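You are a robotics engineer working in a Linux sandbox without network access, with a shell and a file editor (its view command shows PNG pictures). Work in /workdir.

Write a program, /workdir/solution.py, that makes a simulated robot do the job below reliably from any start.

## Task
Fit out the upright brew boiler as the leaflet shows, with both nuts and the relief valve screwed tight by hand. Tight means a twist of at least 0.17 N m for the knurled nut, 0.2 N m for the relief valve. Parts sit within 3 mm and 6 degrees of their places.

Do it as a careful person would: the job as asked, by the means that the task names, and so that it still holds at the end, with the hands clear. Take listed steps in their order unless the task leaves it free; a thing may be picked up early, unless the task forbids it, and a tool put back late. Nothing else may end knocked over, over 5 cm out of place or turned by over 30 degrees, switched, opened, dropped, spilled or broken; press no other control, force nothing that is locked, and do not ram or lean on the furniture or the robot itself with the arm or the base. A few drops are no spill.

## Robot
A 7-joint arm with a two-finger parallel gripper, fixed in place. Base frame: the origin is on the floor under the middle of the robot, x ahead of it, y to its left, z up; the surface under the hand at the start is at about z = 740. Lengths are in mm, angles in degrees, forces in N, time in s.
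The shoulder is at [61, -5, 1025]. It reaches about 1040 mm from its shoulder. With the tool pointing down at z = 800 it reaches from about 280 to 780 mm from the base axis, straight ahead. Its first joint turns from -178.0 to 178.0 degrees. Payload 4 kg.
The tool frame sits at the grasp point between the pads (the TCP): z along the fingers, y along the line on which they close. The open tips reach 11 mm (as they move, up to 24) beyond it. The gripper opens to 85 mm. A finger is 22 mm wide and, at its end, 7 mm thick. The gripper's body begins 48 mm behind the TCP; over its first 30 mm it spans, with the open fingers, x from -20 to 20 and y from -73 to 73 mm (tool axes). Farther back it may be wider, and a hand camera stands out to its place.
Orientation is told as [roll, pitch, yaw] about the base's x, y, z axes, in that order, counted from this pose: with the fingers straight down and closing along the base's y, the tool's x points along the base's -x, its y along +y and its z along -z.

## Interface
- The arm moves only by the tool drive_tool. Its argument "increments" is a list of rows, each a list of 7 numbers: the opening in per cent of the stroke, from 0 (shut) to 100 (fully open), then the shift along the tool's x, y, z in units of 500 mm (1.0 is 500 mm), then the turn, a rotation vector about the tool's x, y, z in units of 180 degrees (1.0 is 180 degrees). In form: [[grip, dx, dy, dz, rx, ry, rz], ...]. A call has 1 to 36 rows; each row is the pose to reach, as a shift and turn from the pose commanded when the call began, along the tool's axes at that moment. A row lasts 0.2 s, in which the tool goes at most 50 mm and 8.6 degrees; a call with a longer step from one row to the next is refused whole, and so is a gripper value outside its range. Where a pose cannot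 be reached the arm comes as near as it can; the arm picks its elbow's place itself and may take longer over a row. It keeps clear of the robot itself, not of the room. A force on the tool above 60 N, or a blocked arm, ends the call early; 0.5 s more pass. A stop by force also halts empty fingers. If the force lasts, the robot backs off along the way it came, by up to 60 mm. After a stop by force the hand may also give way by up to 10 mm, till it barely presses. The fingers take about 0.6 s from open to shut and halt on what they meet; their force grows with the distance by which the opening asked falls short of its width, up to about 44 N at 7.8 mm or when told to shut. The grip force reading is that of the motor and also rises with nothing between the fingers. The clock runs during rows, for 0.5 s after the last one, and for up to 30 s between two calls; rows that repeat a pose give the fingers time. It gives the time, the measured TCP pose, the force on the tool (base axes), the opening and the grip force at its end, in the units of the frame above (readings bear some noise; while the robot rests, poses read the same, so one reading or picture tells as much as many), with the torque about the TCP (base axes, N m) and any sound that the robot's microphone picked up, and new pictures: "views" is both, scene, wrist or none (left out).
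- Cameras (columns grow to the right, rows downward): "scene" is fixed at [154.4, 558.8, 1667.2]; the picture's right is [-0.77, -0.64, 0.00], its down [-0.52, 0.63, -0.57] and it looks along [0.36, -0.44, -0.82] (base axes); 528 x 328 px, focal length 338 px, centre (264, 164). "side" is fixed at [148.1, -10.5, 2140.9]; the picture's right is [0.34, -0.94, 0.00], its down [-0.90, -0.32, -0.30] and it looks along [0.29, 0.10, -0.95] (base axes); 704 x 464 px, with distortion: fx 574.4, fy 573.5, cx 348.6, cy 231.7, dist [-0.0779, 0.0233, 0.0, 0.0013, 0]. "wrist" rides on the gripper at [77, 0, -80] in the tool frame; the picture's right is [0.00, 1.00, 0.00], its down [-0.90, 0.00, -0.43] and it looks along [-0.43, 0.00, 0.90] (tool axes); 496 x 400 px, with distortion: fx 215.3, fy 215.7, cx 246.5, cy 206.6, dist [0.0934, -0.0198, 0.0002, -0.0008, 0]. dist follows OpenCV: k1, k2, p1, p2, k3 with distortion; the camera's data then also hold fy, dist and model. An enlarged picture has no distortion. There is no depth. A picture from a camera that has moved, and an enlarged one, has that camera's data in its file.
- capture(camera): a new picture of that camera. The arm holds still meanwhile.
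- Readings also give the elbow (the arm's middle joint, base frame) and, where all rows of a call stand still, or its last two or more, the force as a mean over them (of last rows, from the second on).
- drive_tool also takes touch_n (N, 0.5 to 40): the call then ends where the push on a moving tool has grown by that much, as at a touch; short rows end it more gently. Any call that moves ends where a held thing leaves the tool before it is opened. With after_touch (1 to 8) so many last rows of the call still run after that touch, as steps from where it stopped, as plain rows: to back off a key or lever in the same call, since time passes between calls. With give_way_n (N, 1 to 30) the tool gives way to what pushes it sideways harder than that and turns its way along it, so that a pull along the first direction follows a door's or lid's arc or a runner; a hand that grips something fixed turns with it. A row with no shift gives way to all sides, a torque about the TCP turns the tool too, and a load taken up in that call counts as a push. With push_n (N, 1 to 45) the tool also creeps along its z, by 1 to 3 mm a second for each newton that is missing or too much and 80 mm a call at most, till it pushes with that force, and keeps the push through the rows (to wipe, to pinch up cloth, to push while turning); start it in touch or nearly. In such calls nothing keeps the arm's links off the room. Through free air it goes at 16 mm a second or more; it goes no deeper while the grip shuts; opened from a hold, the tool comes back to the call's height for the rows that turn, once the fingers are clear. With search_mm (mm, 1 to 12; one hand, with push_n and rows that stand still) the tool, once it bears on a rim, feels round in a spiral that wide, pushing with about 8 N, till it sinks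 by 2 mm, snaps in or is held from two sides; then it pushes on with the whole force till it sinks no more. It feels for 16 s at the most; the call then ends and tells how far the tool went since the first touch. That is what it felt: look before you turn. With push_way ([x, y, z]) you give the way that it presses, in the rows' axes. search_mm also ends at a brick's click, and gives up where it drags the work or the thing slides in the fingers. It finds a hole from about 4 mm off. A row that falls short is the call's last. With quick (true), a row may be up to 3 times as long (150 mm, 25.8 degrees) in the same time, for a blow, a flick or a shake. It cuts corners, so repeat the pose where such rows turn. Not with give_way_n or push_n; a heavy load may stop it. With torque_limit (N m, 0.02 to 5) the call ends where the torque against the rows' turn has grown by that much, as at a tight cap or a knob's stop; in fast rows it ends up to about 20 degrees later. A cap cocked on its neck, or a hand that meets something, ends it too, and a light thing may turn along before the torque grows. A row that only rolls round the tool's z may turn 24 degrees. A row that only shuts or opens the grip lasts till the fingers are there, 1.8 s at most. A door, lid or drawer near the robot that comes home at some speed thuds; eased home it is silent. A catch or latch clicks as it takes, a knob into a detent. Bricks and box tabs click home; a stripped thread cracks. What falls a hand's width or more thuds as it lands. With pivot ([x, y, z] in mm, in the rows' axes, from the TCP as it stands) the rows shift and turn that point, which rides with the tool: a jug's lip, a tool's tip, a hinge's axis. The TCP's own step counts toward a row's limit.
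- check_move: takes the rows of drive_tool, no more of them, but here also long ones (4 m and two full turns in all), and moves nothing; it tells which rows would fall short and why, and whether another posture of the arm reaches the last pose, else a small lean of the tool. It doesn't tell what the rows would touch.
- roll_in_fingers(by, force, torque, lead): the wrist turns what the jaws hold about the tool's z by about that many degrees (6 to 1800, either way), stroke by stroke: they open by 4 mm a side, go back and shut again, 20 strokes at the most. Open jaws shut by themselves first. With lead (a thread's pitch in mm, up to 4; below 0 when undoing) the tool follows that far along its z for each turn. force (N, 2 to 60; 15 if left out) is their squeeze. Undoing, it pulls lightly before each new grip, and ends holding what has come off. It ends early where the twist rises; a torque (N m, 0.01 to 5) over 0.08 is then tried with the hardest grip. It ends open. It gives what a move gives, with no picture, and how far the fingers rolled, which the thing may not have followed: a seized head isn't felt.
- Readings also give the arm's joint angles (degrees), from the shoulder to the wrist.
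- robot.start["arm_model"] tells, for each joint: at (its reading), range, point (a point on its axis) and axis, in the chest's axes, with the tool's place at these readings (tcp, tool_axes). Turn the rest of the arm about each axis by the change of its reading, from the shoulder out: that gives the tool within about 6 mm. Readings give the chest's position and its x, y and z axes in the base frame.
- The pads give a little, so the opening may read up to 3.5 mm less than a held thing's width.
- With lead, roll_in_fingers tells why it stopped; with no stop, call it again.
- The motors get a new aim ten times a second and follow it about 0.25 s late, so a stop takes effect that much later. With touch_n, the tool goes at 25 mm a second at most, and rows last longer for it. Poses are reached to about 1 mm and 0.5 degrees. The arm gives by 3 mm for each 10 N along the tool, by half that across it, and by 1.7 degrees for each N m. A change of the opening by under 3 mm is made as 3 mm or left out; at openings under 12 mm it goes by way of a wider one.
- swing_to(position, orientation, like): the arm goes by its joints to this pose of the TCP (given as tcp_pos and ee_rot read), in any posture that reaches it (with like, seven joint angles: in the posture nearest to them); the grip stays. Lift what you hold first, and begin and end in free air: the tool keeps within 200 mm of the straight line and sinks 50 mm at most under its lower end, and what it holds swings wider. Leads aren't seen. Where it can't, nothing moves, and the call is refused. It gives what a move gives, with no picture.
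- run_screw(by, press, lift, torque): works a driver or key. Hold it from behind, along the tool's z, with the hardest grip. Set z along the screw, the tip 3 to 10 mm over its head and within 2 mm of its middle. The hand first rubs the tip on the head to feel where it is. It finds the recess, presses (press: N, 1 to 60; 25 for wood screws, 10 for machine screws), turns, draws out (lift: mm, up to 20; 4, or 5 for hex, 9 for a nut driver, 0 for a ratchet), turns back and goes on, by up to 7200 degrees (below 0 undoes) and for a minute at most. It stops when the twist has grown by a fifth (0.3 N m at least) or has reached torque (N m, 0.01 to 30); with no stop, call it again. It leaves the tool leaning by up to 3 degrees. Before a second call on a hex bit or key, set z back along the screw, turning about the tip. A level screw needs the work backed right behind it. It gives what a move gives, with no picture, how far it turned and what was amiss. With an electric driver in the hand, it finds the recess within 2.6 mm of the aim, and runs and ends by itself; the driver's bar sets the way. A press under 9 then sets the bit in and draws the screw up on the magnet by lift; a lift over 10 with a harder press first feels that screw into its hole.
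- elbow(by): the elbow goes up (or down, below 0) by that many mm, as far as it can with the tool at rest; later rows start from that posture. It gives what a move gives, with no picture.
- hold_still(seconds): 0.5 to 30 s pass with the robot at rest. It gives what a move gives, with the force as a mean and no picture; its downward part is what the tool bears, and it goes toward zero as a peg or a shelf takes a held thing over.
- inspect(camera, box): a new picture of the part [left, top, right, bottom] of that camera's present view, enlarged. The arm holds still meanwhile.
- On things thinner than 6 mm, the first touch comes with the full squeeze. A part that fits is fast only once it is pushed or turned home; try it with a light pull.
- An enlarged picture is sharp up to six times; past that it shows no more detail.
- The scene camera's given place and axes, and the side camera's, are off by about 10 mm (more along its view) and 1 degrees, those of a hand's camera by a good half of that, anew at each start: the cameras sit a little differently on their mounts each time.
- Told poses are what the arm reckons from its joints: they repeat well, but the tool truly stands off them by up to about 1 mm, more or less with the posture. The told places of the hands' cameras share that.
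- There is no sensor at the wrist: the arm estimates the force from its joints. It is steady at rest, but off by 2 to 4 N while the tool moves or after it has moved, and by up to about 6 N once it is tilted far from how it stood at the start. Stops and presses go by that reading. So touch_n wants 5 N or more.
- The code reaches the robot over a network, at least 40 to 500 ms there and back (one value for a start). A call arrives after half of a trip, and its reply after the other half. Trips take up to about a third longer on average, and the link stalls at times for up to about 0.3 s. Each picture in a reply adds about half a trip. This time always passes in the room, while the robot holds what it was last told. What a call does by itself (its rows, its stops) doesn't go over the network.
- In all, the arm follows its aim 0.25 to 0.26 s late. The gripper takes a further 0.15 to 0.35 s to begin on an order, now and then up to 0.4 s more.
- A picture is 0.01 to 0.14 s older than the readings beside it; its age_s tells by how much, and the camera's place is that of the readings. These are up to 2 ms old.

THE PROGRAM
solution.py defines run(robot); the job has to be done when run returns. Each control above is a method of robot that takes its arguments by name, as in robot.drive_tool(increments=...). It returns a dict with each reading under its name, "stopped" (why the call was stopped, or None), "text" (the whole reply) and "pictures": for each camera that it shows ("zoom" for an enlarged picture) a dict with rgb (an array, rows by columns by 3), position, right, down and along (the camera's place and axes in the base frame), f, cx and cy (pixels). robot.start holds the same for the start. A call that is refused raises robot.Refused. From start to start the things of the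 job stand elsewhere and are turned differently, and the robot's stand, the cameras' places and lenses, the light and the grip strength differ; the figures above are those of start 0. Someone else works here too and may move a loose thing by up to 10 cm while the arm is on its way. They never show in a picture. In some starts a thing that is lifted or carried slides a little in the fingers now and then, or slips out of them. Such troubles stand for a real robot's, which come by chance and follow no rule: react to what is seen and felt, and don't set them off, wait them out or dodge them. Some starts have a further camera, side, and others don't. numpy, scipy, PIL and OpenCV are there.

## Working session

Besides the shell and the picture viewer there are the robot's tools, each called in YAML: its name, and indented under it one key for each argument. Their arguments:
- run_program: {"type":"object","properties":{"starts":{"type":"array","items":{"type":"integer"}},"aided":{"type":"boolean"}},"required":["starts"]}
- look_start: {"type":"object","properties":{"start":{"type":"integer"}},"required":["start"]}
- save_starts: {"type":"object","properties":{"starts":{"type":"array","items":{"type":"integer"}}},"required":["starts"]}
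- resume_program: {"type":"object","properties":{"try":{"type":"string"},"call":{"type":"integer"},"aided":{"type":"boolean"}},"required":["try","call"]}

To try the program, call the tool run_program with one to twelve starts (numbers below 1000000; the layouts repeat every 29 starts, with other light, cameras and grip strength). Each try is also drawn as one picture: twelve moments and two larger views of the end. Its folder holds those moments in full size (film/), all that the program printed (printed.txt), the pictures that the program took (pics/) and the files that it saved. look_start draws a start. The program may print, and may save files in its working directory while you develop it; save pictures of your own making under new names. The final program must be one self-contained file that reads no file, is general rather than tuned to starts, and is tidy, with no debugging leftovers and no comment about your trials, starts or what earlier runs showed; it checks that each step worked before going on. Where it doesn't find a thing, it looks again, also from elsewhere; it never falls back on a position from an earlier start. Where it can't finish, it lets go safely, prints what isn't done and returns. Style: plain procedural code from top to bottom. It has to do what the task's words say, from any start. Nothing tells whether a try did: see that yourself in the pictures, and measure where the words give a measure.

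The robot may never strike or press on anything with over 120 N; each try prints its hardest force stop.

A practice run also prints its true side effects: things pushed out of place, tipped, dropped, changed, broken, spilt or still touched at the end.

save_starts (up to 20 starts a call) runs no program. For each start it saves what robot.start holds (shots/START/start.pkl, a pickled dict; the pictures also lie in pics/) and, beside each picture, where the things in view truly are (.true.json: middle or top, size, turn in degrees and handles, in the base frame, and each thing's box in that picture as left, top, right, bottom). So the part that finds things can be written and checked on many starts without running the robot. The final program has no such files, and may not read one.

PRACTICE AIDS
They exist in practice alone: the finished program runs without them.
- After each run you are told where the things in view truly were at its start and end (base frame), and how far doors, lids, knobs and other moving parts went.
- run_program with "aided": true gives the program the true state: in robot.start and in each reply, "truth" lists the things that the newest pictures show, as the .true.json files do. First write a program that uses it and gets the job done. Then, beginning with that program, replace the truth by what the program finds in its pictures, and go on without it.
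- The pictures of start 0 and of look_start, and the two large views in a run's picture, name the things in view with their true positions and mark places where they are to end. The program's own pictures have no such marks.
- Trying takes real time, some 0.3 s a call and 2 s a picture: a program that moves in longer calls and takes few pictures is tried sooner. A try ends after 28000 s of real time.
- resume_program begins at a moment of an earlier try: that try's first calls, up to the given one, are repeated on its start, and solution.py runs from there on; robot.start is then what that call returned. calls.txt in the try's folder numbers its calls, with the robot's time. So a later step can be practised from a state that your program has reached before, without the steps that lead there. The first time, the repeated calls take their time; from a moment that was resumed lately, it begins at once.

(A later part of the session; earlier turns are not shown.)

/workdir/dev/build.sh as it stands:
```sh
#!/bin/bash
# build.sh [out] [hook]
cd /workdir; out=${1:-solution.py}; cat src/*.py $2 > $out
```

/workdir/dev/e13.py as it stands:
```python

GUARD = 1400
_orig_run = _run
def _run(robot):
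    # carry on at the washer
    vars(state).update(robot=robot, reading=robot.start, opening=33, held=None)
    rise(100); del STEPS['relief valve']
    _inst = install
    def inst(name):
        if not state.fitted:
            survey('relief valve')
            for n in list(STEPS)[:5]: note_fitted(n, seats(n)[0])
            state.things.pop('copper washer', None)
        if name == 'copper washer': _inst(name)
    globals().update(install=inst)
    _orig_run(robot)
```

resume_program:
  try: "039_start20"
  call: 327
  aided: true

```text
start 20: the program ran to its end; ended at 1391 s after 165 calls; force stops 0; side effects: none; picture: runs/043_start20/film.png
truly, at the start (base frame, mm): upright brew boiler middle [660.0, 97.0, 816.0], turned -114.0 degrees; flange gasket middle [682.0, 442.0, 757.0], turned -94.0 degrees; coiled heating element middle [566.0, -222.0, 790.0], turned -155.0 degrees; thermostat probe middle [612.0, -63.0, 787.0], turned -86.0 degrees; copper washer middle [672.0, 357.0, 757.0], turned -94.0 degrees; knurled nut middle [616.0, 343.0, 754.0], turned -112.0 degrees; knurled nut middle [707.0, 255.0, 746.0], turned 13.0 degrees; relief valve middle [524.0, -28.0, 758.0], turned 174.0 degrees; kitting board middle [570.0, -116.0, 790.0], turned -86.0 degrees
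truly, at the end (base frame, mm): upright brew boiler middle [660.0, 96.0, 816.0], turned -114.0 degrees; flange gasket middle [668.0, 116.0, 867.0], turned -114.0 degrees; coiled heating element middle [669.0, 116.0, 833.0], turned -114.0 degrees; thermostat probe middle [612.0, -63.0, 787.0], turned -86.0 degrees; copper washer middle [672.0, 357.0, 757.0], turned -94.0 degrees; knurled nut middle [702.0, 102.0, 884.0], turned -131.0 degrees; knurled nut middle [636.0, 131.0, 884.0], turned -179.0 degrees; relief valve middle [524.0, -28.0, 758.0], turned 174.0 degrees; leaflet middle [895.0, 140.0, 873.0], turned -91.0 degrees; kitting board middle [570.0, -116.0, 790.0], turned -86.0 degrees; kitting board middle [634.0, 400.0, 748.0], turned -94.0 degrees
1047 Trouble with the second nut: the second nut did not take its thread.
1391 The boiler is fitted out.
```

```bash
cd /workdir; grep "> \|PRINT\|held moved\|plan_grasp" runs/043_start20/log.txt | cut -c1-200 | head -50; cat dev/hook_log.py dev/e13.py > tmp/hk.py; dev/build.sh solution.py tmp/hk.py
```

```text
 939.1 #1 . drive n=1 g=33.0  -> [635.7, 131.1, 906.7] [-0.3, 0.0, -77.1] gap 33.6 F [0.0, -0.1, 0.8] T [0.01, 0.14, -0.03] q [-11  58 -62  64  49  83  62]  
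 940.2 #2 . drive n=13 g=33.0  -> [635.1, 130.5, 1056.7] [-0.1, 0.1, -77.2] gap 33.6 F [0.1, -0.1, -0.3] T [-0.01, 0.04, -0.07] q [ -6  51 -63  43  45 103  70]  
 946.8 #4 . drive n=4 g=85.0 {'views': 'wrist'} -> [449.8, 100.5, 1080.1] [0.0, -0.2, -89.9] gap 85.1 F [1.0, 0.5, 0.3] T [-0.1, 0.22, 0.03] q [11 13 -4 86  1 82 75]  
 948.6 #4 > survey copper washer
 948.6 #5   . drive n=1 g=85.0  -> [449.7, 100.4, 1080.1] [0.0, -0.2, -89.9] gap 85.1 F [1.1, 0.4, 0.6] T [-0.09, 0.21, 0.02] q [11 13 -4 86  1 82 75]  
 949.3 #6   . drive n=11 g=85.0  -> [489.5, -221.3, 1068.7] [-0.3, 0.3, -84.4] gap 85.1 F [-0.2, 1.4, 0.9] T [-0.27, 0.05, -0.05] q [-23  24   7  72  -3  85 125]  
 952.1 #8   . drive n=6 g=85.0  -> [489.5, -48.2, 1069.9] [0.4, -0.1, -77.0] gap 85.1 F [-0.3, -0.8, 0.5] T [0.11, 0.01, 0.04] q [ -7  16   0  82   0  81 110]  
 954.0 #10   . drive n=6 g=85.0  -> [489.0, 119.6, 1069.6] [-0.2, -0.1, -69.6] gap 85.1 F [0.3, -0.4, -0.5] T [-0.06, 0.02, 0.01] q [10 19 -8 79  3 82 92]  
 955.8 #12   . drive n=6 g=85.0  -> [490.8, 289.7, 1070.9] [0.0, -0.1, -63.8] gap 85.1 F [0.1, -0.7, 0.0] T [0.05, 0.08, -0.01] q [ 28  30 -10  63   5  88  79]  
 957.8 #14   . drive n=8 g=85.0  -> [489.8, 459.6, 1070.2] [0.3, 0.2, -59.2] gap 85.1 F [-0.5, 0.4, 1.1] T [-0.12, -0.04, 0.05] q [ 45  51 -10  23   8 106  72]  
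 960.3 #16   . drive n=26 g=85.0  -> [568.7, 376.2, 1069.5] [0.1, 0.2, 116.8] gap 85.1 F [0.2, 0.0, -0.2] T [-0.08, 0.14, 0.05] q [ 38  53  10  19  -8 109 -98]  
 966.2 #18   . drive n=7 g=85.0  -> [600.3, 230.2, 1070.5] [0.4, -0.1, 113.1] gap 85.1 F [0.1, 0.6, -0.9] T [-0.06, 0.11, 0.01] q [ 27  41  10  42  -7  98 -86]  
 968.3 #20   . drive n=6 g=85.0  -> [599.5, 59.3, 1069.8] [-0.5, 0.1, 106.9] gap 85.1 F [-0.7, 0.5, 0.6] T [-0.21, 0.02, -0.05] q [ 12  32  13  58  -7  90 -75]  
 970.2 #22   . drive n=6 g=85.0  -> [599.5, -109.5, 1069.1] [0.2, -0.4, 101.1] gap 85.1 F [-0.2, -0.1, 0.4] T [0.02, 0.03, 0.04] q [ -5  34  15  55  -9  92 -62]  
 972.0 #24   . drive n=6 g=85.0  -> [600.4, -279.6, 1070.8] [-0.1, 0.2, 96.0] gap 85.1 F [-0.8, 0.5, 0.7] T [-0.1, -0.04, 0.02] q [-23  45  17  34 -12 101 -52]  
 974.0 #26   . drive n=11 g=85.0  -> [659.1, 75.7, 992.4] [0.3, 0.2, 99.1] gap 85.1 F [0.1, -0.7, 0.3] T [0.09, 0.08, 0.0] q [ 13  44  15  51 -10  86 -82]  
1004.4 #28   . drive n=11 g=85.0  -> [629.8, 78.7, 990.3] [-9.9, 19.9, 162.4] gap 85.1 F [0.4, -0.2, 0.1] T [-0.05, 0.03, 0.0] q [  7  24   0  90  -1  43 -22]  
1007.3 #30   . drive n=11 g=85.0  -> [677.9, 108.2, 991.5] [-0.1, 0.0, -131.0] gap 85.1 F [-0.6, 0.0, -1.0] T [-0.03, -0.01, 0.04] q [  5  49 -13  42  10  90  35]  
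1010.1 #32   . drive n=12 g=85.0  -> [607.0, 108.9, 983.4] [20.9, -7.6, -62.1] gap 85.1 F [0.7, -0.1, 0.3] T [-0.04, -0.01, -0.08] q [ -9  26 -31  94  23  43  89]  
1013.2 #34   . drive n=1 g=55.0  -> [607.0, 109.0, 983.4] [20.9, -7.6, -62.1] gap 55.3 F [1.0, -0.2, 0.3] T [-0.04, 0.01, -0.08] q [ -9  26 -31  94  23  43  89]  
1014.5 #35 > install second nut
1014.5 #35   > tighten second nut
1014.5 #36     . drive n=1 g=33.0  -> [607.0, 109.0, 983.4] [20.9, -7.6, -62.1] gap 33.2 F [0.9, -0.1, 0.3] T [-0.03, -0.01, -0.08] q [ -9  26 -31  94  23  43  89]  
1030.8 #37     . drive n=6 g=33.0  -> [636.1, 131.8, 930.7] [0.0, 0.1, -77.1] gap 33.2 F [0.9, 1.0, 0.0] T [-0.21, 0.21, 0.08] q [  1  46 -25  62  18  75  79]  
1032.6 #38     . drive n=3 g=33.0  -> [636.5, 130.7, 906.6] [0.1, 0.1, -77.1] gap 33.2 F [0.3, 0.9, 1.5] T [-0.22, 0.1, 0.04] q [  1  47 -24  65  19  72  78]  
1033.7 #39     . drive n=2 g=33.0  -> [636.2, 131.8, 906.8] [0.1, 0.1, -77.1] gap 33.2 F [0.2, 0.6, 1.0] T [-0.15, 0.02, 0.06] q [  1  47 -24  65  18  72  78]  
1034.7 #40     . drive n=1 g=21.0  -> [636.2, 131.7, 906.8] [0.1, 0.1, -77.1] gap 23.9 F [0.2, 0.6, 1.0] T [-0.15, 0.02, 0.08] q [  1  47 -24  65  18  72  78]  
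1036.0 #41     . drive n=1 g=33.0  -> [636.2, 131.7, 906.8] [0.1, 0.1, -77.1] gap 33.6 F [0.3, 0.7, 1.1] T [-0.16, 0.04, 0.08] q [  1  47 -24  65  18  72  78]  
1037.2 #42     . drive n=1 g=21.0  -> [636.2, 131.6, 906.8] [0.1, 0.1, -77.1] gap 23.9 F [0.2, 0.6, 1.0] T [-0.15, 0.04, 0.08] q [  1  47 -24  65  18  72  78]  
1038.5 #43     . drive n=1 g=33.0  -> [636.2, 131.6, 906.8] [0.1, 0.1, -77.1] gap 33.6 F [0.2, 0.7, 1.0] T [-0.16, 0.03, 0.07] q [  1  47 -24  65  18  72  78]  
1039.7 #44     . drive n=1 g=21.0  -> [636.2, 131.6, 906.8] [0.1, 0.1, -77.1] gap 23.9 F [0.1, 0.6, 1.3] T [-0.15, 0.02, 0.07] q [  1  47 -24  65  18  72  78]  
1041.0 #45     . drive n=1 g=33.0  -> [636.2, 131.6, 906.8] [0.1, 0.1, -77.1] gap 33.6 F [0.2, 0.6, 0.9] T [-0.14, 0.03, 0.07] q [  1  47 -24  65  18  72  78]  
1042.0 #46     . drive n=1 g=21.0  -> [636.2, 131.5, 906.8] [0.1, 0.1, -77.1] gap 23.9 F [0.2, 0.5, 1.0] T [-0.14, 0.03, 0.08] q [  1  47 -24  65  18  72  78]  
1043.1 #47     . drive n=5 g=21.0 {'touch_n': 6} -> [635.5, 131.5, 915.9] [0.1, 0.1, -77.1] gap 23.9 F [0.4, 0.5, -0.4] T [-0.1, 0.11, 0.01] q [  1  46 -25  64  18  73  79]  
1044.7 #48     . drive n=1 g=0.0  -> [635.6, 131.3, 916.9] [0.1, 0.1, -77.1] gap 23.9 F [0.0, 0.4, -0.6] T [-0.09, 0.08, -0.03] q [  1  46 -25  64  18  73  79]  
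1046.0 #49     . drive n=3 g=0.0  -> [636.0, 132.6, 951.1] [0.0, 0.1, -77.1] gap 23.9 F [-0.6, -0.2, -1.2] T [0.03, -0.03, -0.01] q [  2  45 -25  60  18  78  79]  
1047.2 #49 PRINT Trouble with the second nut: the second nut did not take its thread.
1047.2 #49 > install second nut
1047.2 #49   > take second nut
1047.2 #49     > park 
1047.2 #50       held moved True [0.  0.4 0. ] [ 0. -0.  0.] world [636.  132.4 927.8] yaw 102.5 tilt 179.8 truth [([702.0, 102.0, 884.0], -131.0, 0), ([636.0, 132.0, 928.0], -32.0, 180)]
1047.2 #51       . drive n=19 g=0.0  -> [499.7, 190.6, 789.8] [0.1, 0.0, -173.7] gap 23.9 F [-0.7, -0.1, -0.1] T [-0.06, -0.11, 0.07] q [ 22  41  -1  99   2  40 -18]  
1052.3 #52       held moved True [-0.3  0.1  2.8] [-0. -0.  0.] world [499.2 190.5 763.7] yaw -15.6 tilt 179.6 truth [([702.0, 102.0, 884.0], -131.0, 0), ([499.0, 191.0, 765.0], -130.0, 179)]
1052.3 #53       . drive n=2 g=0.0  -> [500.7, 192.1, 780.1] [0.1, 0.0, -173.7] gap 23.9 F [-0.1, 0.5, 1.0] T [-0.11, 0.01, 0.08] q [ 23  42  -1  99   2  39 -18]  
1053.9 #54       . drive n=10 g=0.0 {'touch_n': 6} -> [501.0, 192.9, 771.0] [0.1, 0.0, -173.7] gap 23.9 F [-1.2, 0.2, 1.3] T [-0.12, -0.1, -0.02] q [ 23  44  -1  99   2  38 -19] stopped in row 8: the 
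1056.0 #55       . drive n=1 g=32.0  -> [501.0, 192.9, 771.0] [0.1, 0.0, -173.7] gap 31.9 F [-1.3, 0.4, 1.1] T [-0.12, -0.14, -0.02] q [ 23  44  -1  99   2  38 -19]  
1057.1 #56       . drive n=1 g=48.0  -> [501.0, 192.9, 771.0] [0.1, 0.0, -173.7] gap 48.1 F [-0.9, 0.5, 1.0] T [-0.14, -0.1, -0.03] q [ 23  44  -1  99   2  38 -19]  
1058.3 #57       . drive n=4 g=48.0  -> [500.5, 192.4, 817.0] [0.1, 0.1, -173.7] gap 48.1 F [0.8, -0.9, 0.0] T [0.13, 0.2, -0.06] q [ 22  39  -2  98   2  44 -18]  
1059.6 #57     < plan_grasp second nut parking tilt 180 slant 0 goal [500.4 192.8 765.8] spare 12 flat 0 cpu 11.1
1059.6 #58     . drive n=4 g=48.0  -> [410.9, 194.6, 843.8] [0.4, 0.3, 179.5] gap 48.1 F [1.1, 0.7, 0.3] T [-0.16, 0.16, -0.01] q [ 30  28   1 112   0  40 -30]  
```

resume_program:
  try: "039_start21"
  call: 275
  aided: true

```text
start 21: the program ran to its end; ended at 1406 s after 307 calls; force stops 0; side effects: none; picture: runs/044_start21/film.png
truly, at the start (base frame, mm): upright brew boiler middle [590.0, 28.0, 816.0], turned -134.0 degrees; flange gasket middle [621.0, 300.0, 757.0], turned -118.0 degrees; coiled heating element middle [600.0, -223.0, 790.0], turned -139.0 degrees; thermostat probe middle [508.0, -215.0, 787.0], turned -72.0 degrees; copper washer middle [578.0, 226.0, 757.0], turned -118.0 degrees; knurled nut middle [368.0, 220.0, 746.0], turned -24.0 degrees; knurled nut middle [518.0, 249.0, 754.0], turned -133.0 degrees; relief valve middle [420.0, 51.0, 752.0], turned -87.0 degrees; kitting board middle [481.0, -276.0, 790.0], turned -72.0 degrees
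truly, at the end (base frame, mm): upright brew boiler middle [590.0, 28.0, 816.0], turned -133.0 degrees; flange gasket middle [605.0, 44.0, 867.0], turned 47.0 degrees; coiled heating element middle [606.0, 44.0, 833.0], turned -133.0 degrees; thermostat probe middle [605.0, 44.0, 869.0], turned -118.0 degrees; copper washer middle [562.0, -1.0, 877.0], turned 176.0 degrees; knurled nut middle [632.0, 19.0, 884.0], turned -88.0 degrees; knurled nut middle [579.0, 69.0, 884.0], turned -78.0 degrees; relief valve middle [420.0, 51.0, 752.0], turned -87.0 degrees; kitting board middle [481.0, -276.0, 790.0], turned -72.0 degrees; leaflet middle [813.0, 50.0, 873.0], turned -90.0 degrees; brass elbow middle [810.0, -436.0, 752.0], turned 154.0 degrees; brass elbow middle [860.0, -436.0, 752.0], turned -32.0 degrees; brass elbow middle [810.0, -485.0, 752.0], turned -160.0 degrees
841 Looking again: the boiler was not found.
1066 Trouble with the copper washer: the copper washer is not where it was expected.
1192 Trouble with the copper washer: the copper washer is not where it was expected.
1323 Trouble with the copper washer: the copper washer is not where it was expected.
e 1762, in run
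    seek(name, state.mishaps.count(name) // 3)
    ~~~~^^^^^^^^^^^^^^^^^^^^^^^^^^^^^^^^^^^^^^
  File "solution.py", line 1398, in seek
    if not survey(name, first):
           ~~~~~~^^^^^^^^^^^^^
  File "solution.py", line 1812, in g
    try: r = f(*a, **k)
             ~^^^^^^^^^
  File "solution.py", line 1112, in survey
    grip(STROKE)
    ~~~~^^^^^^^^
  File "solution.py", line 405, in grip
    drive([tool()], opening)
    ~~~~~^^^^^^^^^^^^^^^^^^^
  File "solution.py", line 390, in drive
    state.reading = state.robot.drive_tool(increments=rows, **limits)
                    ~~~~~~~~~~~~~~~~~~~~~~^^^^^^^^^^^^^^^^^^^^^^^^^^^
  File "solution.py", line 1795, in call
    if r.get('t', 0) > GUARD or CALLS[0] > 2000: raise KeyboardInterrupt('time guard')
                                                 ^^^^^^^^^^^^^^^^^^^^^^^^^^^^^^^^^^^^^
KeyboardInterrupt: time guard
```

```bash
cd /workdir; ls; cat dev/build.sh; grep -n "locate copper\|expected\|seek" runs/044_start21/log.txt | head -30; cat dev/e13.py
```

```text
dev
pics
runs
shots
solution.py
src
start0
tmp
#!/bin/bash
# build.sh [out] [hook]
cd /workdir; out=${1:-solution.py}; cat src/*.py $2 > $out
65: 933.8 #55   < locate copper washer [557.4  -5.  867.7] yaw -4.1 tilt 0.0 sure 0.27 truth [([562.0, -1.0, 877.0], 176.0, 25)] cpu 0.5
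105: 976.9 #76       < locate copper washer [627.4 -13.  916.7] yaw -79.7 tilt 36.0 sure 0.00 truth [([562.0, -1.0, 877.0], 176.0, 25)] cpu 0.5
129:1015.5 #97       < locate copper washer [567.5 -11.1 886.1] yaw -99.1 tilt 46.3 sure 0.08 truth [([562.0, -1.0, 877.0], 176.0, 25)] cpu 0.4
153:1053.7 #118       < locate copper washer [316.1  89.9 800.4] yaw -62.0 tilt 27.8 sure 0.00 truth [([562.0, -1.0, 877.0], 176.0, 25)] cpu 0.4
171:1066.3 #122     < locate copper washer [615.4  62.8 876.3] yaw 42.6 tilt 42.7 sure 0.12 truth [([562.0, -1.0, 877.0], 176.0, 25)] cpu 0.2
172:1066.3 #122 PRINT Trouble with the copper washer: the copper washer is not where it was expected.
200:1102.0 #145   < locate copper washer [578.7  69.4 887.9] yaw 150.2 tilt 4.6 sure 0.00 truth [([562.0, -1.0, 877.0], 176.0, 25)] cpu 0.6
224:1141.1 #166   < locate copper washer [424.   45.5 739.7] yaw 103.6 tilt 37.0 sure 0.01 truth [([562.0, -1.0, 877.0], 176.0, 25)] cpu 0.4
248:1179.8 #187   < locate copper washer [629.9  18.9 884.5] yaw 91.0 tilt 21.3 sure 0.00 truth [([562.0, -1.0, 877.0], 176.0, 25)] cpu 0.5
268:1192.5 #191     < locate copper washer [606.2  67.5 872.6] yaw 51.7 tilt 41.7 sure 0.12 truth [([562.0, -1.0, 877.0], 176.0, 25)] cpu 0.2
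269:1192.5 #191 PRINT Trouble with the copper washer: the copper washer is not where it was expected.
299:1232.1 #216   < locate copper washer [683.3  75.3 906.5] yaw 6.9 tilt 39.0 sure 0.00 truth [([562.0, -1.0, 877.0], 176.0, 25)] cpu 0.4
323:1271.1 #237   < locate copper washer [557.8  -3.4 881.8] yaw -154.3 tilt 29.2 sure 0.08 truth [([562.0, -1.0, 877.0], 176.0, 25)] cpu 0.4
347:1310.1 #258   < locate copper washer [624.7  31.5 864.4] yaw 68.3 tilt 10.9 sure 0.15 truth [([562.0, -1.0, 877.0], 176.0, 25)] cpu 0.5
367:1322.8 #262     < locate copper washer [616.   61.4 868.5] yaw 43.3 tilt 29.7 sure 0.12 truth [([562.0, -1.0, 877.0], 176.0, 25)] cpu 0.2
368:1322.8 #262 PRINT Trouble with the copper washer: the copper washer is not where it was expected.
396:1357.7 #285   < locate copper washer [556.8  -4.9 875.6] yaw 166.5 tilt 27.5 sure 0.05 truth [([562.0, -1.0, 877.0], 176.0, 25)] cpu 0.5
420:1397.4 #306   < locate copper washer [628.3  26.2 877.8] yaw 81.0 tilt 24.9 sure 0.02 truth [([562.0, -1.0, 877.0], 176.0, 25)] cpu 0.5
429:    seek(name, state.mishaps.count(name) // 3)
431:  File "solution.py", line 1398, in seek

GUARD = 1400
_orig_run = _run
def _run(robot):
    # carry on at the washer
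    vars(state).update(robot=robot, reading=robot.start, opening=33, held=None)
    rise(100); del STEPS['relief valve']
    _inst = install
    def inst(name):
        if not state.fitted:
            survey('relief valve')
            for n in list(STEPS)[:5]: note_fitted(n, seats(n)[0])
            state.things.pop('copper washer', None)
        if name == 'copper washer': _inst(name)
    globals().update(install=inst)
    _orig_run(robot)
```

```bash
cd /workdir; cat src/5_handling.py
```

```text
# ---------------------------------------------------------------- the job, part by part

def hold(height, width, depths, leans, turns=None, squeeze=STROKE, corner=0):
    """Where the pads take a part: how high, across what width, how far the tips pass, at what leans and turns.

    Tips that do not pass it pinch a flat part off what it lies on; "corner" shifts it to their lower corner.
    """
    return SimpleNamespace(height=height, width=width, depths=depths, leans=leans, turns=turns or ALL_ROUND,
                           squeeze=squeeze, corner=corner)


def task(holds, seat, heights, turning=(), parent="boiler", thread=None, drags=None):
    """How a part goes in.

    Its seat is given in its parent's frame. Of the three heights over that seat, it is lowered from the first,
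    it is safely on or in below the second, and the fingers need room down to the third.
    "holds" put it in, those under "turning" only stand it up or lay it down better.
    A screwed part has a "thread". "drags" names a part that may come along when this one is drawn out again.
    """
    entry, caught, slack = heights
    return SimpleNamespace(holds=holds, seat=seat, entry=entry, caught=caught, slack=slack, turning=turning,
                           parent=parent, thread=thread, drags=drags)


ATTEMPTS = 12
WEAK_GRIP = 30
ASIDES = ((0, 0), (0, 0), (1.3, 0), (-1.3, 0), (0, 1.3), (0, -1.3), (3, 0), (-3, 0), (4.7, 0), (-4.7, 0))
SMALL_LEANS = (0, 6, -6, 12, -12, 18, -18)
ACROSS = {90: 0, 270: 0, 70: 0.8, 110: 0.8, 250: 0.8, 290: 0.8}
ALL_ROUND = dict.fromkeys(range(0, 360, 15), 0)
PINCH_LEANS = (22, -22, 28, -28, 15, -15)
GASKET_HOLDS = [hold(1.4, 54, (4.6, 3.4, 2), SMALL_LEANS, ACROSS, 3), hold(1.4, 54, (0,), (0,), ACROSS, 3),
                hold(1.4, 54, (0,), PINCH_LEANS, ACROSS, 3, corner=10)]
WASHER_HOLDS = [hold(1.1, 24, (4.6, 3.1, 2), SMALL_LEANS, squeeze=3),
                hold(1.1, 24, (0,), PINCH_LEANS, squeeze=3, corner=11)]
NUT_HOLDS = [hold(6, 24, (4, 2), SMALL_LEANS + (28, -28))]
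NUT_TURNING = [hold(6, 24, (4, 8), (45, -45)), hold(6, 24, (2,), (135, -135, 125, -125), corner=6),
               hold(6, 24, (3,), (65, -65, 90, -90, 115, -115, 155, -155, 180))]
ELEMENT_TURNING = [hold(height, 32.5, (11, 7), (-50, -62, -75, -90, -105, 75, 90, 105)) for height in (52, 40)]
PROBE_HOLDS = [hold(60, 13.8, (8, 4), SMALL_LEANS + (-45,)), hold(60, 13.8, (3.5,), (35, 45, 55, -55), corner=7),
               hold(62, 13.8, (4, 2), (-68, -76, -90))]
PROBE_TURNING = [hold(60, 13.8, (4, 2), (75, 90, 105, -105)), hold(29, 5.6, (4, 2), (90, -90, 70, -70, 110, -110))]
VALVE_TURNING = [hold(35, 23, (8, 5, 3.5), (-45, -60, -75, -90, -105, 60, 75, 90, 105))]

# Where a screwed part is turned: the height of the tips over its seat and its width, on its round and its hexagon.
NUT_THREAD = SimpleNamespace(torque=0.17, round=(5, 24), hexagon=None)
VALVE_THREAD = SimpleNamespace(torque=0.2, round=(36, 23), hexagon=(12, 29))

STEPS = {
    "gasket": task(GASKET_HOLDS, (PORT_X, 0, FLANGE_TOP), (33, 16, 5.5)),
    "heating element": task([hold(90.5, 54, (7, 4, 1), SMALL_LEANS, ACROSS)], (PORT_X, 0, 43.2), (92, 7, 5),
                            ELEMENT_TURNING, drags="gasket"),
    "first nut": task(NUT_HOLDS, (PORT_X, STUD_Y, 138), (20, 10, 9), NUT_TURNING, thread=NUT_THREAD),
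    "second nut": task(NUT_HOLDS, (PORT_X, -STUD_Y, 138), (20, 10, 9), NUT_TURNING, thread=NUT_THREAD),
    "thermostat probe": task(PROBE_HOLDS, (0, 0, 50.5), (50, 6, 3), PROBE_TURNING, "heating element"),
    "copper washer": task(WASHER_HOLDS, (NIPPLE_X, 0, 127.7), (20, 10, 5)),
    "relief valve": task([hold(35, 23, (10, 7), SMALL_LEANS)], (NIPPLE_X, 0, 129), (18, 9.5, 9), VALVE_TURNING,
                         thread=VALVE_THREAD)}


def seats(name):
    """The poses in which a part is fitted."""
    seat = state.things[STEPS[name].parent][1] @ frame(STEPS[name].seat)
    return [seat @ spin(turn) for turn in range(0, 360, 180 if PARTS[name].period == 180 else 15)]


def at_seat(name, pose, seat):
    """Whether a part at a pose sits within the leaflet's measures of a seat."""
    anchor, change = PARTS[name].anchor, inv(seat) @ pose
    return (norm(place(change, anchor) - anchor) < 2.5 and tilt_of(change) < 5
            and (PARTS[name].period != 180 or abs(wrap(yaw_of(change), 180)) < 5))


def note_fitted(name, seat):
    state.fitted[name] = inv(state.things["boiler"][1]) @ seat
    state.things[name] = PARTS[name], seat


# ---------------------------------------------------------------- choosing a grasp

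def cheapest(options, extra):
    """Of (cost, option) pairs, the option that costs least with its extra cost, and that sum."""
    best, least = None, np.inf
    for cost, option in sorted(options, key=lambda entry: entry[0]):
        if cost >= least:
            break
        total = cost + extra(option)
        if total < least:
            best, least = option, total
    return best, least


def crowding(goal, gaps, things):
    """What it costs to bring the hand to a pose along its fingers: 0 with room to spare, infinite without any."""
    tips = min(clearance(goal, gap, things, 2) for gap in gaps)
    if tips < 0.2:
        return np.inf
    sides = min(clearance(goal @ up(-back), max(gaps), things, 7) for back in (6, 20, 45))
    return np.inf if sides < 1.5 else 3 * max(0, 1.4 - tips) + 0.4 * (7 - sides)


def best_target(name, grasp, width, targets, entry, slack):
    """Which of the targets suits a part in a given grasp best (its index), and at what cost."""
    options = []
    for k, target in enumerate(targets):
        goal = up(slack) @ target @ inv(grasp)
        cost = strain(goal)
        if np.isfinite(cost):
            hover = up(entry - slack) @ goal
            cost += strain(leaned_to_reach(hover, goal[:3, 3], 6) if entry > 40 else hover)
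            options.append((cost + norm(goal[:3, 3] - state.reading["tcp_pos"]) / 1000, k))
    return cheapest(options, lambda k: crowding(up(slack) @ targets[k] @ inv(grasp), (width + 7,), surroundings(name)))


def parking_spots(name):
    """Bare spots of the bench that are easy to reach and have room for a part."""
    room = cv2.distanceTransform(np.pad(state.bare, 1).astype(np.uint8), cv2.DIST_L2, 3)[1:-1, 1:-1] * CELL
    for other, where in surroundings(name):
        if other.radius < 80:
            room = np.minimum(room, norm(GROUND - place(where, other.middle), axis=-1) - other.radius)
    merit = (np.minimum(room, 100) - 0.1 * abs(norm(GROUND[..., :2] - SHOULDER[:2], axis=-1) - 480)
             - 1000 * (room < PARTS[name].radius + 12))
    spots = []
    while len(spots) < 7 and merit.max() > -500:
        spots.append(GROUND.reshape(-1, 3)[merit.argmax()])
        merit = merit - 1000 * (norm(GROUND - spots[-1], axis=-1) < 90)
    return spots


def parking_slack(name):
    """From how high a part may be let down onto the bench: a flat one cannot fall over."""
    return 7 if PARTS[name].reversible else 1


def parked(model, spots, before=np.eye(4), after=np.eye(4)):
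    """Poses of a part on spots of the bench, with a free turn about z between two fixed ones."""
    targets = []
    for spot, turn in product(spots, range(0, 360, 30)):
        turned = spin(heading(spot)) @ before @ spin(turn) @ frame(turn=turn_of(after))
        middle, lowest = place(turned, model.middle), place(turned, model.corners)[:, 2].min()
        targets.append(frame((*(spot - middle)[:2], TABLE - lowest)) @ turned)
    return targets


def best_grasp(name, pose, things, parking=None):
    """The best way to take a part from among the things, to fit it or else to park it in one of some poses.

    A kind of grasp that has been used on the part before costs more, so that a new attempt tries another.
    """
    job, options = STEPS[name], []
    if parking is None:
        holds, aim = job.holds, (seats(name), job.entry, job.slack)
    else:
        holds, aim = [*job.holds, *job.turning], (parking, 25, parking_slack(name))
    for where in holds:
        for turn, tilt, depth in product(where.turns, where.leans, where.depths):
            goal = pose @ up(where.height) @ spin(turn) @ DOWN @ lean(tilt)
            goal = goal @ frame((np.sign(goal[2, 0]) * where.corner, 0, depth - tip_reach(where.width)))
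            slant, kind = tilt_of(goal @ DOWN), (name, where.height, tilt)
            if slant < 60:
                rank = where.depths.index(depth) / 2 if depth else 4 + where.leans.index(tilt) / 4
                cost = (strain(goal) + strain(within_reach(up(35) @ goal)) + abs(tilt) / 25 + slant / 60 + rank
                        + where.turns[turn] + norm(turn_of(inv(tool()) @ goal)) / 300 + 0.6 * state.tried.count(kind))
                for spare in (12, 7) if depth else (7,):
                    options.append((cost + (spare < 12), SimpleNamespace(
                        goal=goal, hold=where, spare=spare, flat=not depth, kind=kind, parking=parking)))

    def extra(plan):
        width = plan.hold.width
        if clearance(plan.goal, width + 2, [(PARTS[name], pose)], 1) < 0.1:
            return np.inf
        cost = crowding(plan.goal, (width, width + plan.spare), things)
        if np.isinf(cost):
            return cost
        return cost + best_target(name, inv(plan.goal) @ pose, width, *aim)[1]

    return cheapest(options, extra)[0]


def plan_grasp(name):
    """A grasp in which a part can be fitted, else stood up, else laid down better, else taken into the open.

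    The probe cannot stand. Where there is no room otherwise, the fingers may brush other loose parts aside.
    """
    (model, pose), spots = state.things[name], parking_spots(name)
    upright = None if model is PROBE else parked(model, spots)
    for brushed in ([name], set(PARTS) - set(state.fitted)):
        things = surroundings(*brushed)
        plan = best_grasp(name, pose, things) or (upright and best_grasp(name, pose, things, upright))
        if not plan and STEPS[name].turning:
            beds = [parked(model, [spot], spin(way) @ lean(model.tilts[2]))
                    for spot, way in product(spots[:4], (0, 90, 270))]
            better = [lying for bed in beds if best_grasp(name, bed[0], things, upright) for lying in bed]
            plan = best_grasp(name, pose, things, better)
        plan = plan or best_grasp(name, pose, things, parked(model, spots, after=pose))
        if plan:
            return plan
    return None


def plan_shove(name):
    """Where the closed fingers start, and how they go, to push a part toward open ground without a fall."""
    (model, pose), things, options = state.things[name], surroundings(*set(PARTS) - set(state.fitted)), []
    points = place(pose, np.r_[model.corners, model.skin])
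    foot = np.r_[place(pose, model.anchor)[:2], points[:, 2].min()]
    heights = [height for height in (0.5, 5, 9.5) if height < max(np.ptp(points[:, 2]) - 2, 1)]
    slants = [(0, 0), *product((20, 40), range(0, 360, 45))]
    for way in range(0, 360, 20):
        shift = place(spin(way), (50, 0, 0))
        swept = np.concatenate([points + share * shift + (0, 0, 1) for share in (0.3, 0.6, 1)])
        if distance(things, swept) > -1 and on_bench(foot + shift, -30):
            fall = distance(things, [foot + shift], 0, foot[2] - TABLE)
            room = distance(things, [foot + shift + (0, 0, 6)], 0, 100)
            for yaw, (slant, side), height in product((0, 90, 180, 270), slants, heights):
                hand = spin(side) @ lean(slant) @ spin(way + yaw - side) @ DOWN
                tips = place(hand, pad_points(0))
                over = frame(foot + (0, 0, height) - tips[tips[:, 2] < tips[:, 2].min() + 0.1].mean(0)) @ hand
                cost = (fall / 5 - room / 20 + slant / 20 + abs(height - 5) / 10 + strain(over)
                        + 2 * state.tried.count((name, way // 60)))
                options.append((cost, SimpleNamespace(goal=over, shift=shift, flat=height < 1, kind=(name, way // 60))))

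    def extra(plan):
        while distance([(model, pose)], place(plan.goal, pad_points(0))) < 3:
            plan.goal = frame(-plan.shift / 20) @ plan.goal
        way = [frame(share * plan.shift) @ plan.goal for share in np.linspace(0, 1, 8)]
        if min(clearance(pose, 0, things, 1) for pose in way) < 0.2:
            return np.inf
        return crowding(plan.goal, (0,), [*things, (model, pose)]) + strain(way[0]) + strain(way[-1])

    return cheapest(options, extra)[0]


# ---------------------------------------------------------------- taking a part

def seek(name, first=0):
    """Find a part. One that shows nowhere on the bench may hang over its seat, which the close look will tell."""
    if not survey(name, first):
        state.things[name] = PARTS[name], up(STEPS[name].slack) @ seats(name)[0]


def look_at_part(name):
    """Measure a part's pose from close by, with the hand turned as it is likely to take it.

    A part that looks the same on both sides keeps the side up that it is known to have.
    """
    (model, pose), plan = state.things[name], plan_grasp(name)
    middle = place(pose, model.middle)
    pictures = two_pictures(middle, model.radius, plan.goal if plan else spin(heading(middle) + 180) @ DOWN)
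    explain(pictures, surroundings(name), [(model, pose)])
    seen, sure = locate(model, [place(pose, model.anchor)], pictures, surroundings(name), pose)
    if sure < 0.3:
        raise Trouble(f"the {name} is not where it was expected")
    state.things[name] = model, flipped(model, seen) if model.reversible and seen[:3, 2] @ pose[:3, 2] < 0 else seen


def reach_for(name, plan):
    """Bring the fingers down beside a part. For one that lies flat, the tips feel for what it lies on."""
    travel(within_reach(plan.goal @ up(-PARTS[name].radius / 2 - 20)))
    settle(plan.goal @ up(-18))
    onward = between(plan.goal, up(-7) @ plan.goal, 2) if plan.flat else []
    for _ in range(2):
        if not drive(between(tool(), plan.goal, 2 if plan.flat else 4) + onward, touch_n=8):
            return
        if (inv(plan.goal) @ tool())[2, 3] > -3.5:
            glide(up(-1 if plan.flat else 0.5) @ tool())
            return
    raise Trouble(f"the fingers met something on the way to the {name}")


def shove(name, plan):
    """Push a part out of a corner in which it cannot be grasped. It has to be found anew after that."""
    state.tried.append(plan.kind)
    state.misses = 0
    grip(0)
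    reach_for(name, plan)
    start = up(max(0, (plan.goal - tool())[2, 3] - 1.5)) @ tool()
    drive([start] * 2 + between(start, frame(plan.shift) @ start, 4), touch_n=12)
    del state.things[name]
    draw_back(40 + PARTS[name].radius)


def pick(name, plan):
    """Close the fingers on a part and lift it clear."""
    model, pose = state.things[name]
    width = plan.hold.width
    state.tried += [plan.kind] * (1 + 3 * state.misses)
    state.misses += 1
    grip(width + plan.spare)
    reach_for(name, plan)
    grasp = inv(tool()) @ pose
    grip(width - plan.hold.squeeze)
    if abs(state.reading["finger_gap"] - width + 0.2) > 2:
        raise Trouble(f"the fingers did not close on the {name}")
    state.held, state.load, state.width = (model, grasp), name, state.reading["finger_gap"]
    state.parking, state.misses = plan.parking, state.misses * plan.flat
    del state.things[name]
    rise(55 if model is PROBE else 35)
    state.misses = 0


def look_at_held():
    """Measure how the held part sits in the fingers, where it may have slid or turned. False if it is not seen."""
    model, grasp = state.held
    anchor = place(tool() @ grasp, model.anchor)
    picture = snap_at(anchor, min(model.radius, 50) + 14)
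    picture.hand, hand, trials = picture.hand[:1], picture.tool, []
    views, between_pads = views_of(model, anchor, [sort_colours(picture)]), (0, 0, tip_reach(state.width) - 6)
    changes = [*product((0, 3, 5, 7, 10), (0, 9, -9, 20, -20), [0]), *product((0, 3, 6), [0], (5, -5, 10, -10))]
    for slide, swing, twist in changes:
        step = np.r_[0, 0, -slide, swing * hand[:3, 1]]
        guess = nudge(hand @ grasp, step, place(inv(grasp), between_pads)) @ spin(twist)
        pose, support = fit(model, guess, views, (1, 1, 0.7, 0.3, 0.3, 1), round(2 + 1.2 * zoom_at(picture, anchor)))
        trials.append((pose, 0.3 + 0.7 * support, 0.08 * (slide != 0) + 0.08 * (swing != 0) + 0.04 * (twist != 0)))
    poses, edges, doubts = map(np.array, zip(*trials))
    for strict in (1, 0.4):
        scores = cover(model, poses, views, True, strict) * edges - doubts
        if scores.max() > 0.2:
            state.held = model, inv(hand) @ poses[scores.argmax()]
            return True
    return False


def let_go(spare):
    """Open the fingers, and draw them back from the part."""
    (model, grasp), state.held = state.held, None
    state.things[state.load] = model, tool() @ grasp
    grip(state.width + 8)
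    if spare > 8:
        grip(state.width + spare)
    draw_back(22 + spare)


def park(poses=None):
    """Set the held part down on the bench: in one of some poses (or upright) if that can be done, else anyhow."""
    look_at_held()
    name = state.load
    model, spots = PARTS[name], parking_spots(name)
    for targets, slack in ((poses or parked(model, spots), parking_slack(name)),
                           (parked(model, spots, after=tool() @ state.held[1]), 4),
                           (parked(model, spots, after=DOWN @ state.held[1]), 7)):
        k, _ = best_target(name, state.held[1], state.width, targets, 25, slack)
        if k is not None:
            break
    else:
        raise Trouble(f"there is no place to set the {name} down")
    travel(up(20) @ targets[k] @ inv(state.held[1]))
    look_at_held()
    goal = targets[k] @ inv(state.held[1])
    settle(up(8) @ goal)
    if not glide(up(-12) @ goal, 2, touch_n=6) or tool()[2, 3] > goal[2, 3] + slack + 4:
        raise Trouble(f"the {name} did not come to stand")
    let_go(24)


def take(name):
    """Get a part into the fingers in a way in which it can be fitted, unless it sits in its place already."""
    for _ in range(6):
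        if state.held and state.load == name and state.parking is None:
            return
        if state.held:
            park(state.parking)
        if name not in state.things:
            seek(name)
        look_at_part(name)
        for seat in seats(name):
            if at_seat(name, state.things[name][1], seat):
                note_fitted(name, seat)
                return
        grasp = plan_grasp(name)
        push = plan_shove(name) if grasp is None or state.misses > 2 else None
        if push:
            shove(name, push)
        elif grasp:
            pick(name, grasp)
        else:
            raise Trouble(f"the {name} cannot be got at")
    raise Trouble(f"the {name} could not be taken the right way")


# ---------------------------------------------------------------- fitting a part

def look_at_boiler(name, turned):
    """Measure the boiler, and the part that the named one goes into, from straight above. Return the pictures.

    The hand is turned as it will be at the seat, unless the camera would then look past the boiler.
    """
    top = place(state.things["boiler"][1], (0, 0, FLANGE_TOP))
    goal = turned.copy() if (turned @ state.camera)[2, 2] < -0.71 else pointing_down(turned, top)
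    goal[:3, 3] = top + (0, 0, 215) - goal[:3, :3] @ state.camera[:3, 3]
    while min(clearance(goal, state.opening, surroundings()), load_clearance(goal, surroundings())) < 24:
        goal = up(10) @ goal
    travel(within_reach(goal))
    pictures = [sort_colours(snap_at(top, 78))]
    if not track_boiler(pictures, 10):
        raise Trouble("the boiler is no longer where it was")
    parent = STEPS[name].parent
    if parent != "boiler":
        pose, _ = fit(*state.things[parent], pictures, (2, 2, 0.01, 0.01, 0.01, 2), 5, surroundings(parent, "boiler"))
        state.things[parent] = PARTS[parent], pose
    return pictures


def check(name, pictures=None):
    """See that a part sits in its place, by its edges and its colours."""
    model, seat = state.things[name]
    pictures = pictures or two_pictures(place(seat, model.anchor), min(model.radius, 50),
                                        pointing_down(tool(), seat[:3, 3]))
    pose, support = fit(model, seat, pictures, (3, 3, 3, 3, 3, 6), 12, surroundings(name))
    looks = [look_up(picture, np.any([picture.masks[colour] for colour in model.palette], axis=0),
                     place(pose, model.skin)) for picture in pictures]
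    coloured = np.concatenate([values[shown] for values, shown in looks] + [[0]]).mean()
    if support < 0.48 or coloured < 0.5 or not at_seat(name, pose, seat):
        if not STEPS[name].thread:
            del state.fitted[name]
        raise Trouble(f"the {name} is not seen in its place")


def put_in(name):
    """Lower the held part until it bears on its seat, and let it go there. If it catches, look and try again.

    A nut bears on the start of its thread. If it slides past that, it is upside down and has to be turned over.
    The washer may stop on the thread of the nipple: only after some tries is it left to fall from there.
    """
    job = STEPS[name]
    for tries, aside in enumerate(ASIDES):
        k, _ = best_target(name, state.held[1], state.width, seats(name), job.entry, job.slack)
        if k is None:
            break
        pictures = look_at_boiler(name, seats(name)[k] @ inv(state.held[1]))
        if job.drags and name in state.caught:
            check(job.drags, pictures)
        if not look_at_held():
            break
        seated = seats(name)[k] @ inv(state.held[1])
        seated = frame(place(spin(yaw_of(seated @ DOWN)), (*aside, 0))) @ seated
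        heights = np.linspace(job.entry, -7, min(37, round(job.entry / 2.4) + 4))
        way = [leaned_to_reach(up(height) @ seated, seated[:3, 3], 6) for height in heights]
        travel(way[0])
        settle(way[0])
        height = (tool() - seated)[2, 3] if drive(way[1:], touch_n=6) else np.inf
        upside_down = PARTS[name] is NUT and height < 2.5
        on_thread = PARTS[name] is WASHER and height > job.slack + 1.5 and tries < 3
        if height < job.caught and not upside_down and not on_thread:
            let_go(8)
            note_fitted(name, seats(name)[k])
            return
        state.caught.add(name)
        drive([pose for pose in way[::-3] if pose[2, 3] > tool()[2, 3]] + [way[0]])
        if upside_down:
            state.held, state.parking = (NUT, flipped(NUT, state.held[1])), []
            raise Misfit(f"the {name} is upside down")
    state.parking = []
    raise Trouble(f"the {name} would not go in")


def screw(torque):
    """Roll what is between the fingers clockwise, for a minute or up to a torque, and turn the open hand back.

    Return how far the fingers rolled, and whether the torque was reached.
    """
    start, joint = tool(), state.reading["joint angles"][6]
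    try:
        reply = state.reading = state.robot.roll_in_fingers(by=1080, force=15, torque=torque, lead=1)
    except state.robot.Refused as refusal:
        raise Trouble(f"the turn was refused: {refusal}") from None
    wound = joint - reply["joint angles"][6]
    wound += wrap(yaw_of(inv(start) @ tool()) - wound)
    drive([tool() @ spin(-angle) for angle in np.linspace(0, wound, 2 + int(abs(wound) / 20))[1:]], reply["finger_gap"])
    if reply["stopped"] and "asked" not in reply["stopped"]:
        raise Trouble(reply["stopped"])
    return reply["fingers rolled"], bool(reply["stopped"])


def turning_pose(name, height, width):
    """The tool's pose for turning a screwed part, with the tips at a height over its seat."""
    tips = seats(name)[0][:3, 3] + (0, 0, height)
    pose = frame(tips, (0, 0, heading(tips) + 270)) @ DOWN @ up(-tip_reach(width))
    return leaned_to_reach(pose, tips + (0, 0, 4), 10)


def nip(name, height, width):
    """Give a tight part a last turn with the hardest grip, in which the fingers slip. Return that grip's force."""
    grip(width + 9)
    settle(turning_pose(name, height, width))
    grip(0)
    force = state.reading["gripper_force"]
    drive([tool() @ spin(angle) for angle in range(8, 65, 8)])
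    grip(width + 9)
    return force


def try_pull(name):
    """Pull lightly at a gripped part. If it comes off its thread, keep it: a nut that does is upside down."""
    model, seat = state.things[name]
    grasp = inv(tool()) @ seat
    if not glide(up(10) @ tool(), 2, touch_n=6):
        del state.things[name], state.fitted[name]
        state.held = model, flipped(model, grasp) if model is NUT else grasp
        state.load, state.width, state.parking = name, STEPS[name].thread.round[1], []
        grip(0)
        rise(35)
        raise Misfit(f"the {name} did not take its thread")


def tighten(name):
    """Screw a part down until, taken afresh, it stands more than the torque that it needs and hardly turns.

    The margin over that torque shrinks from one go to the next, for the fingers may slip before it.
    The hand eases off at such a stop, so nips follow: on a hexagon too, if there is one and the grip is weak.
    A part that turns for longer than its thread allows is tried with a pull.
    """
    thread = STEPS[name].thread
    start, width, free_goes = turning_pose(name, *thread.round), thread.round[1], 0
    grip(width + 9)
    travel(within_reach(start @ up(-25)))
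    for margin in (0.06, 0.06, 0.06, 0.035, 0.035, 0.02, 0.01):
        settle(start)
        grip(width - 3)
        if abs(state.reading["finger_gap"] - width) > 2:
            del state.fitted[name]
            raise Trouble(f"the {name} is not on its thread")
        if free_goes > 2:
            try_pull(name)
        rolled, tight = screw(thread.torque + margin)
        free_goes += not tight
        if tight and rolled < 90:
            break
    else:
        state.mishaps += [name] * (ATTEMPTS // 2)
        raise Trouble(f"the {name} does not get tight")
    weak = nip(name, *thread.round) < WEAK_GRIP
    nip(name, *(thread.hexagon if weak and thread.hexagon else thread.round))
    settle(start)
    draw_back(30)


# ---------------------------------------------------------------- the whole job

def recover():
    """Get the hand clear after a mishap, and the arm back into its usual posture."""
    with suppress(Trouble):
        if not state.held:
            grip(state.reading["finger_gap"] + 10)
        rise(100 if state.held else 60)
    joints = state.reading["joint angles"]
    if abs(joints[2]) > 90 or joints[5] < 0 or abs(joints[6] - np.clip(posture(tool()).roll, -120, 120)) > 50:
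        with suppress(Trouble):
            rise(max(0, 1000 - tool()[2, 3]))
        unwind()


def install(name):
    """Do one step of the leaflet, or what is left of it, and see that it is done."""
    if name not in state.fitted:
        take(name)
    if state.held:
        put_in(name)
    if STEPS[name].thread:
        tighten(name)
    check(name)


def next_step(undone):
    """The first step that is left to do, or None. A part that is on but not right does not hold up the others."""
    for name in undone:
        if state.mishaps.count(name) < ATTEMPTS:
            return name
        if name not in state.fitted:
            break
    return None


def leave():
    """Set down what the hand still holds, and get it clear of everything."""
    for _ in range(3):
        try:
            recover()
            if state.held:
                park()
            return
        except Trouble as trouble:
            print(f"Trouble in clearing the hand: {trouble}.")
    with suppress(Trouble):
        if state.held:
            glide(up(TABLE - tool()[2, 3]) @ tool(), 4, touch_n=8)
            let_go(24)


def run(robot):
    """Follow the leaflet step by step, looking at everything anew after a mishap."""
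    vars(state).update(robot=robot, reading=robot.start, calibrated=False, cast=None, opening=STROKE, held=None,
                       load=None, width=0, parking=None, things={}, fitted={}, tried=[], misses=0, caught=set(),
                       mishaps=[])
    unwind()
    note_camera()
    undone, look_again = list(STEPS), False
    while name := next_step(undone):
        try:
            if look_again:
                recover()
                seek(name, state.mishaps.count(name) // 3)
            install(name)
            undone.remove(name)
            look_again = False
        except (Trouble, robot.Refused, ValueError, cv2.error) as trouble:
            print(f"Trouble with the {name}: {trouble}.")
            undone = [other for other in STEPS if other in undone or other not in state.fitted]
            state.mishaps.append(name)
            look_again = not isinstance(trouble, Misfit)
    leave()
    print(f"Not done: {', '.join(undone)}." if undone else "The boiler is fitted out.")
```

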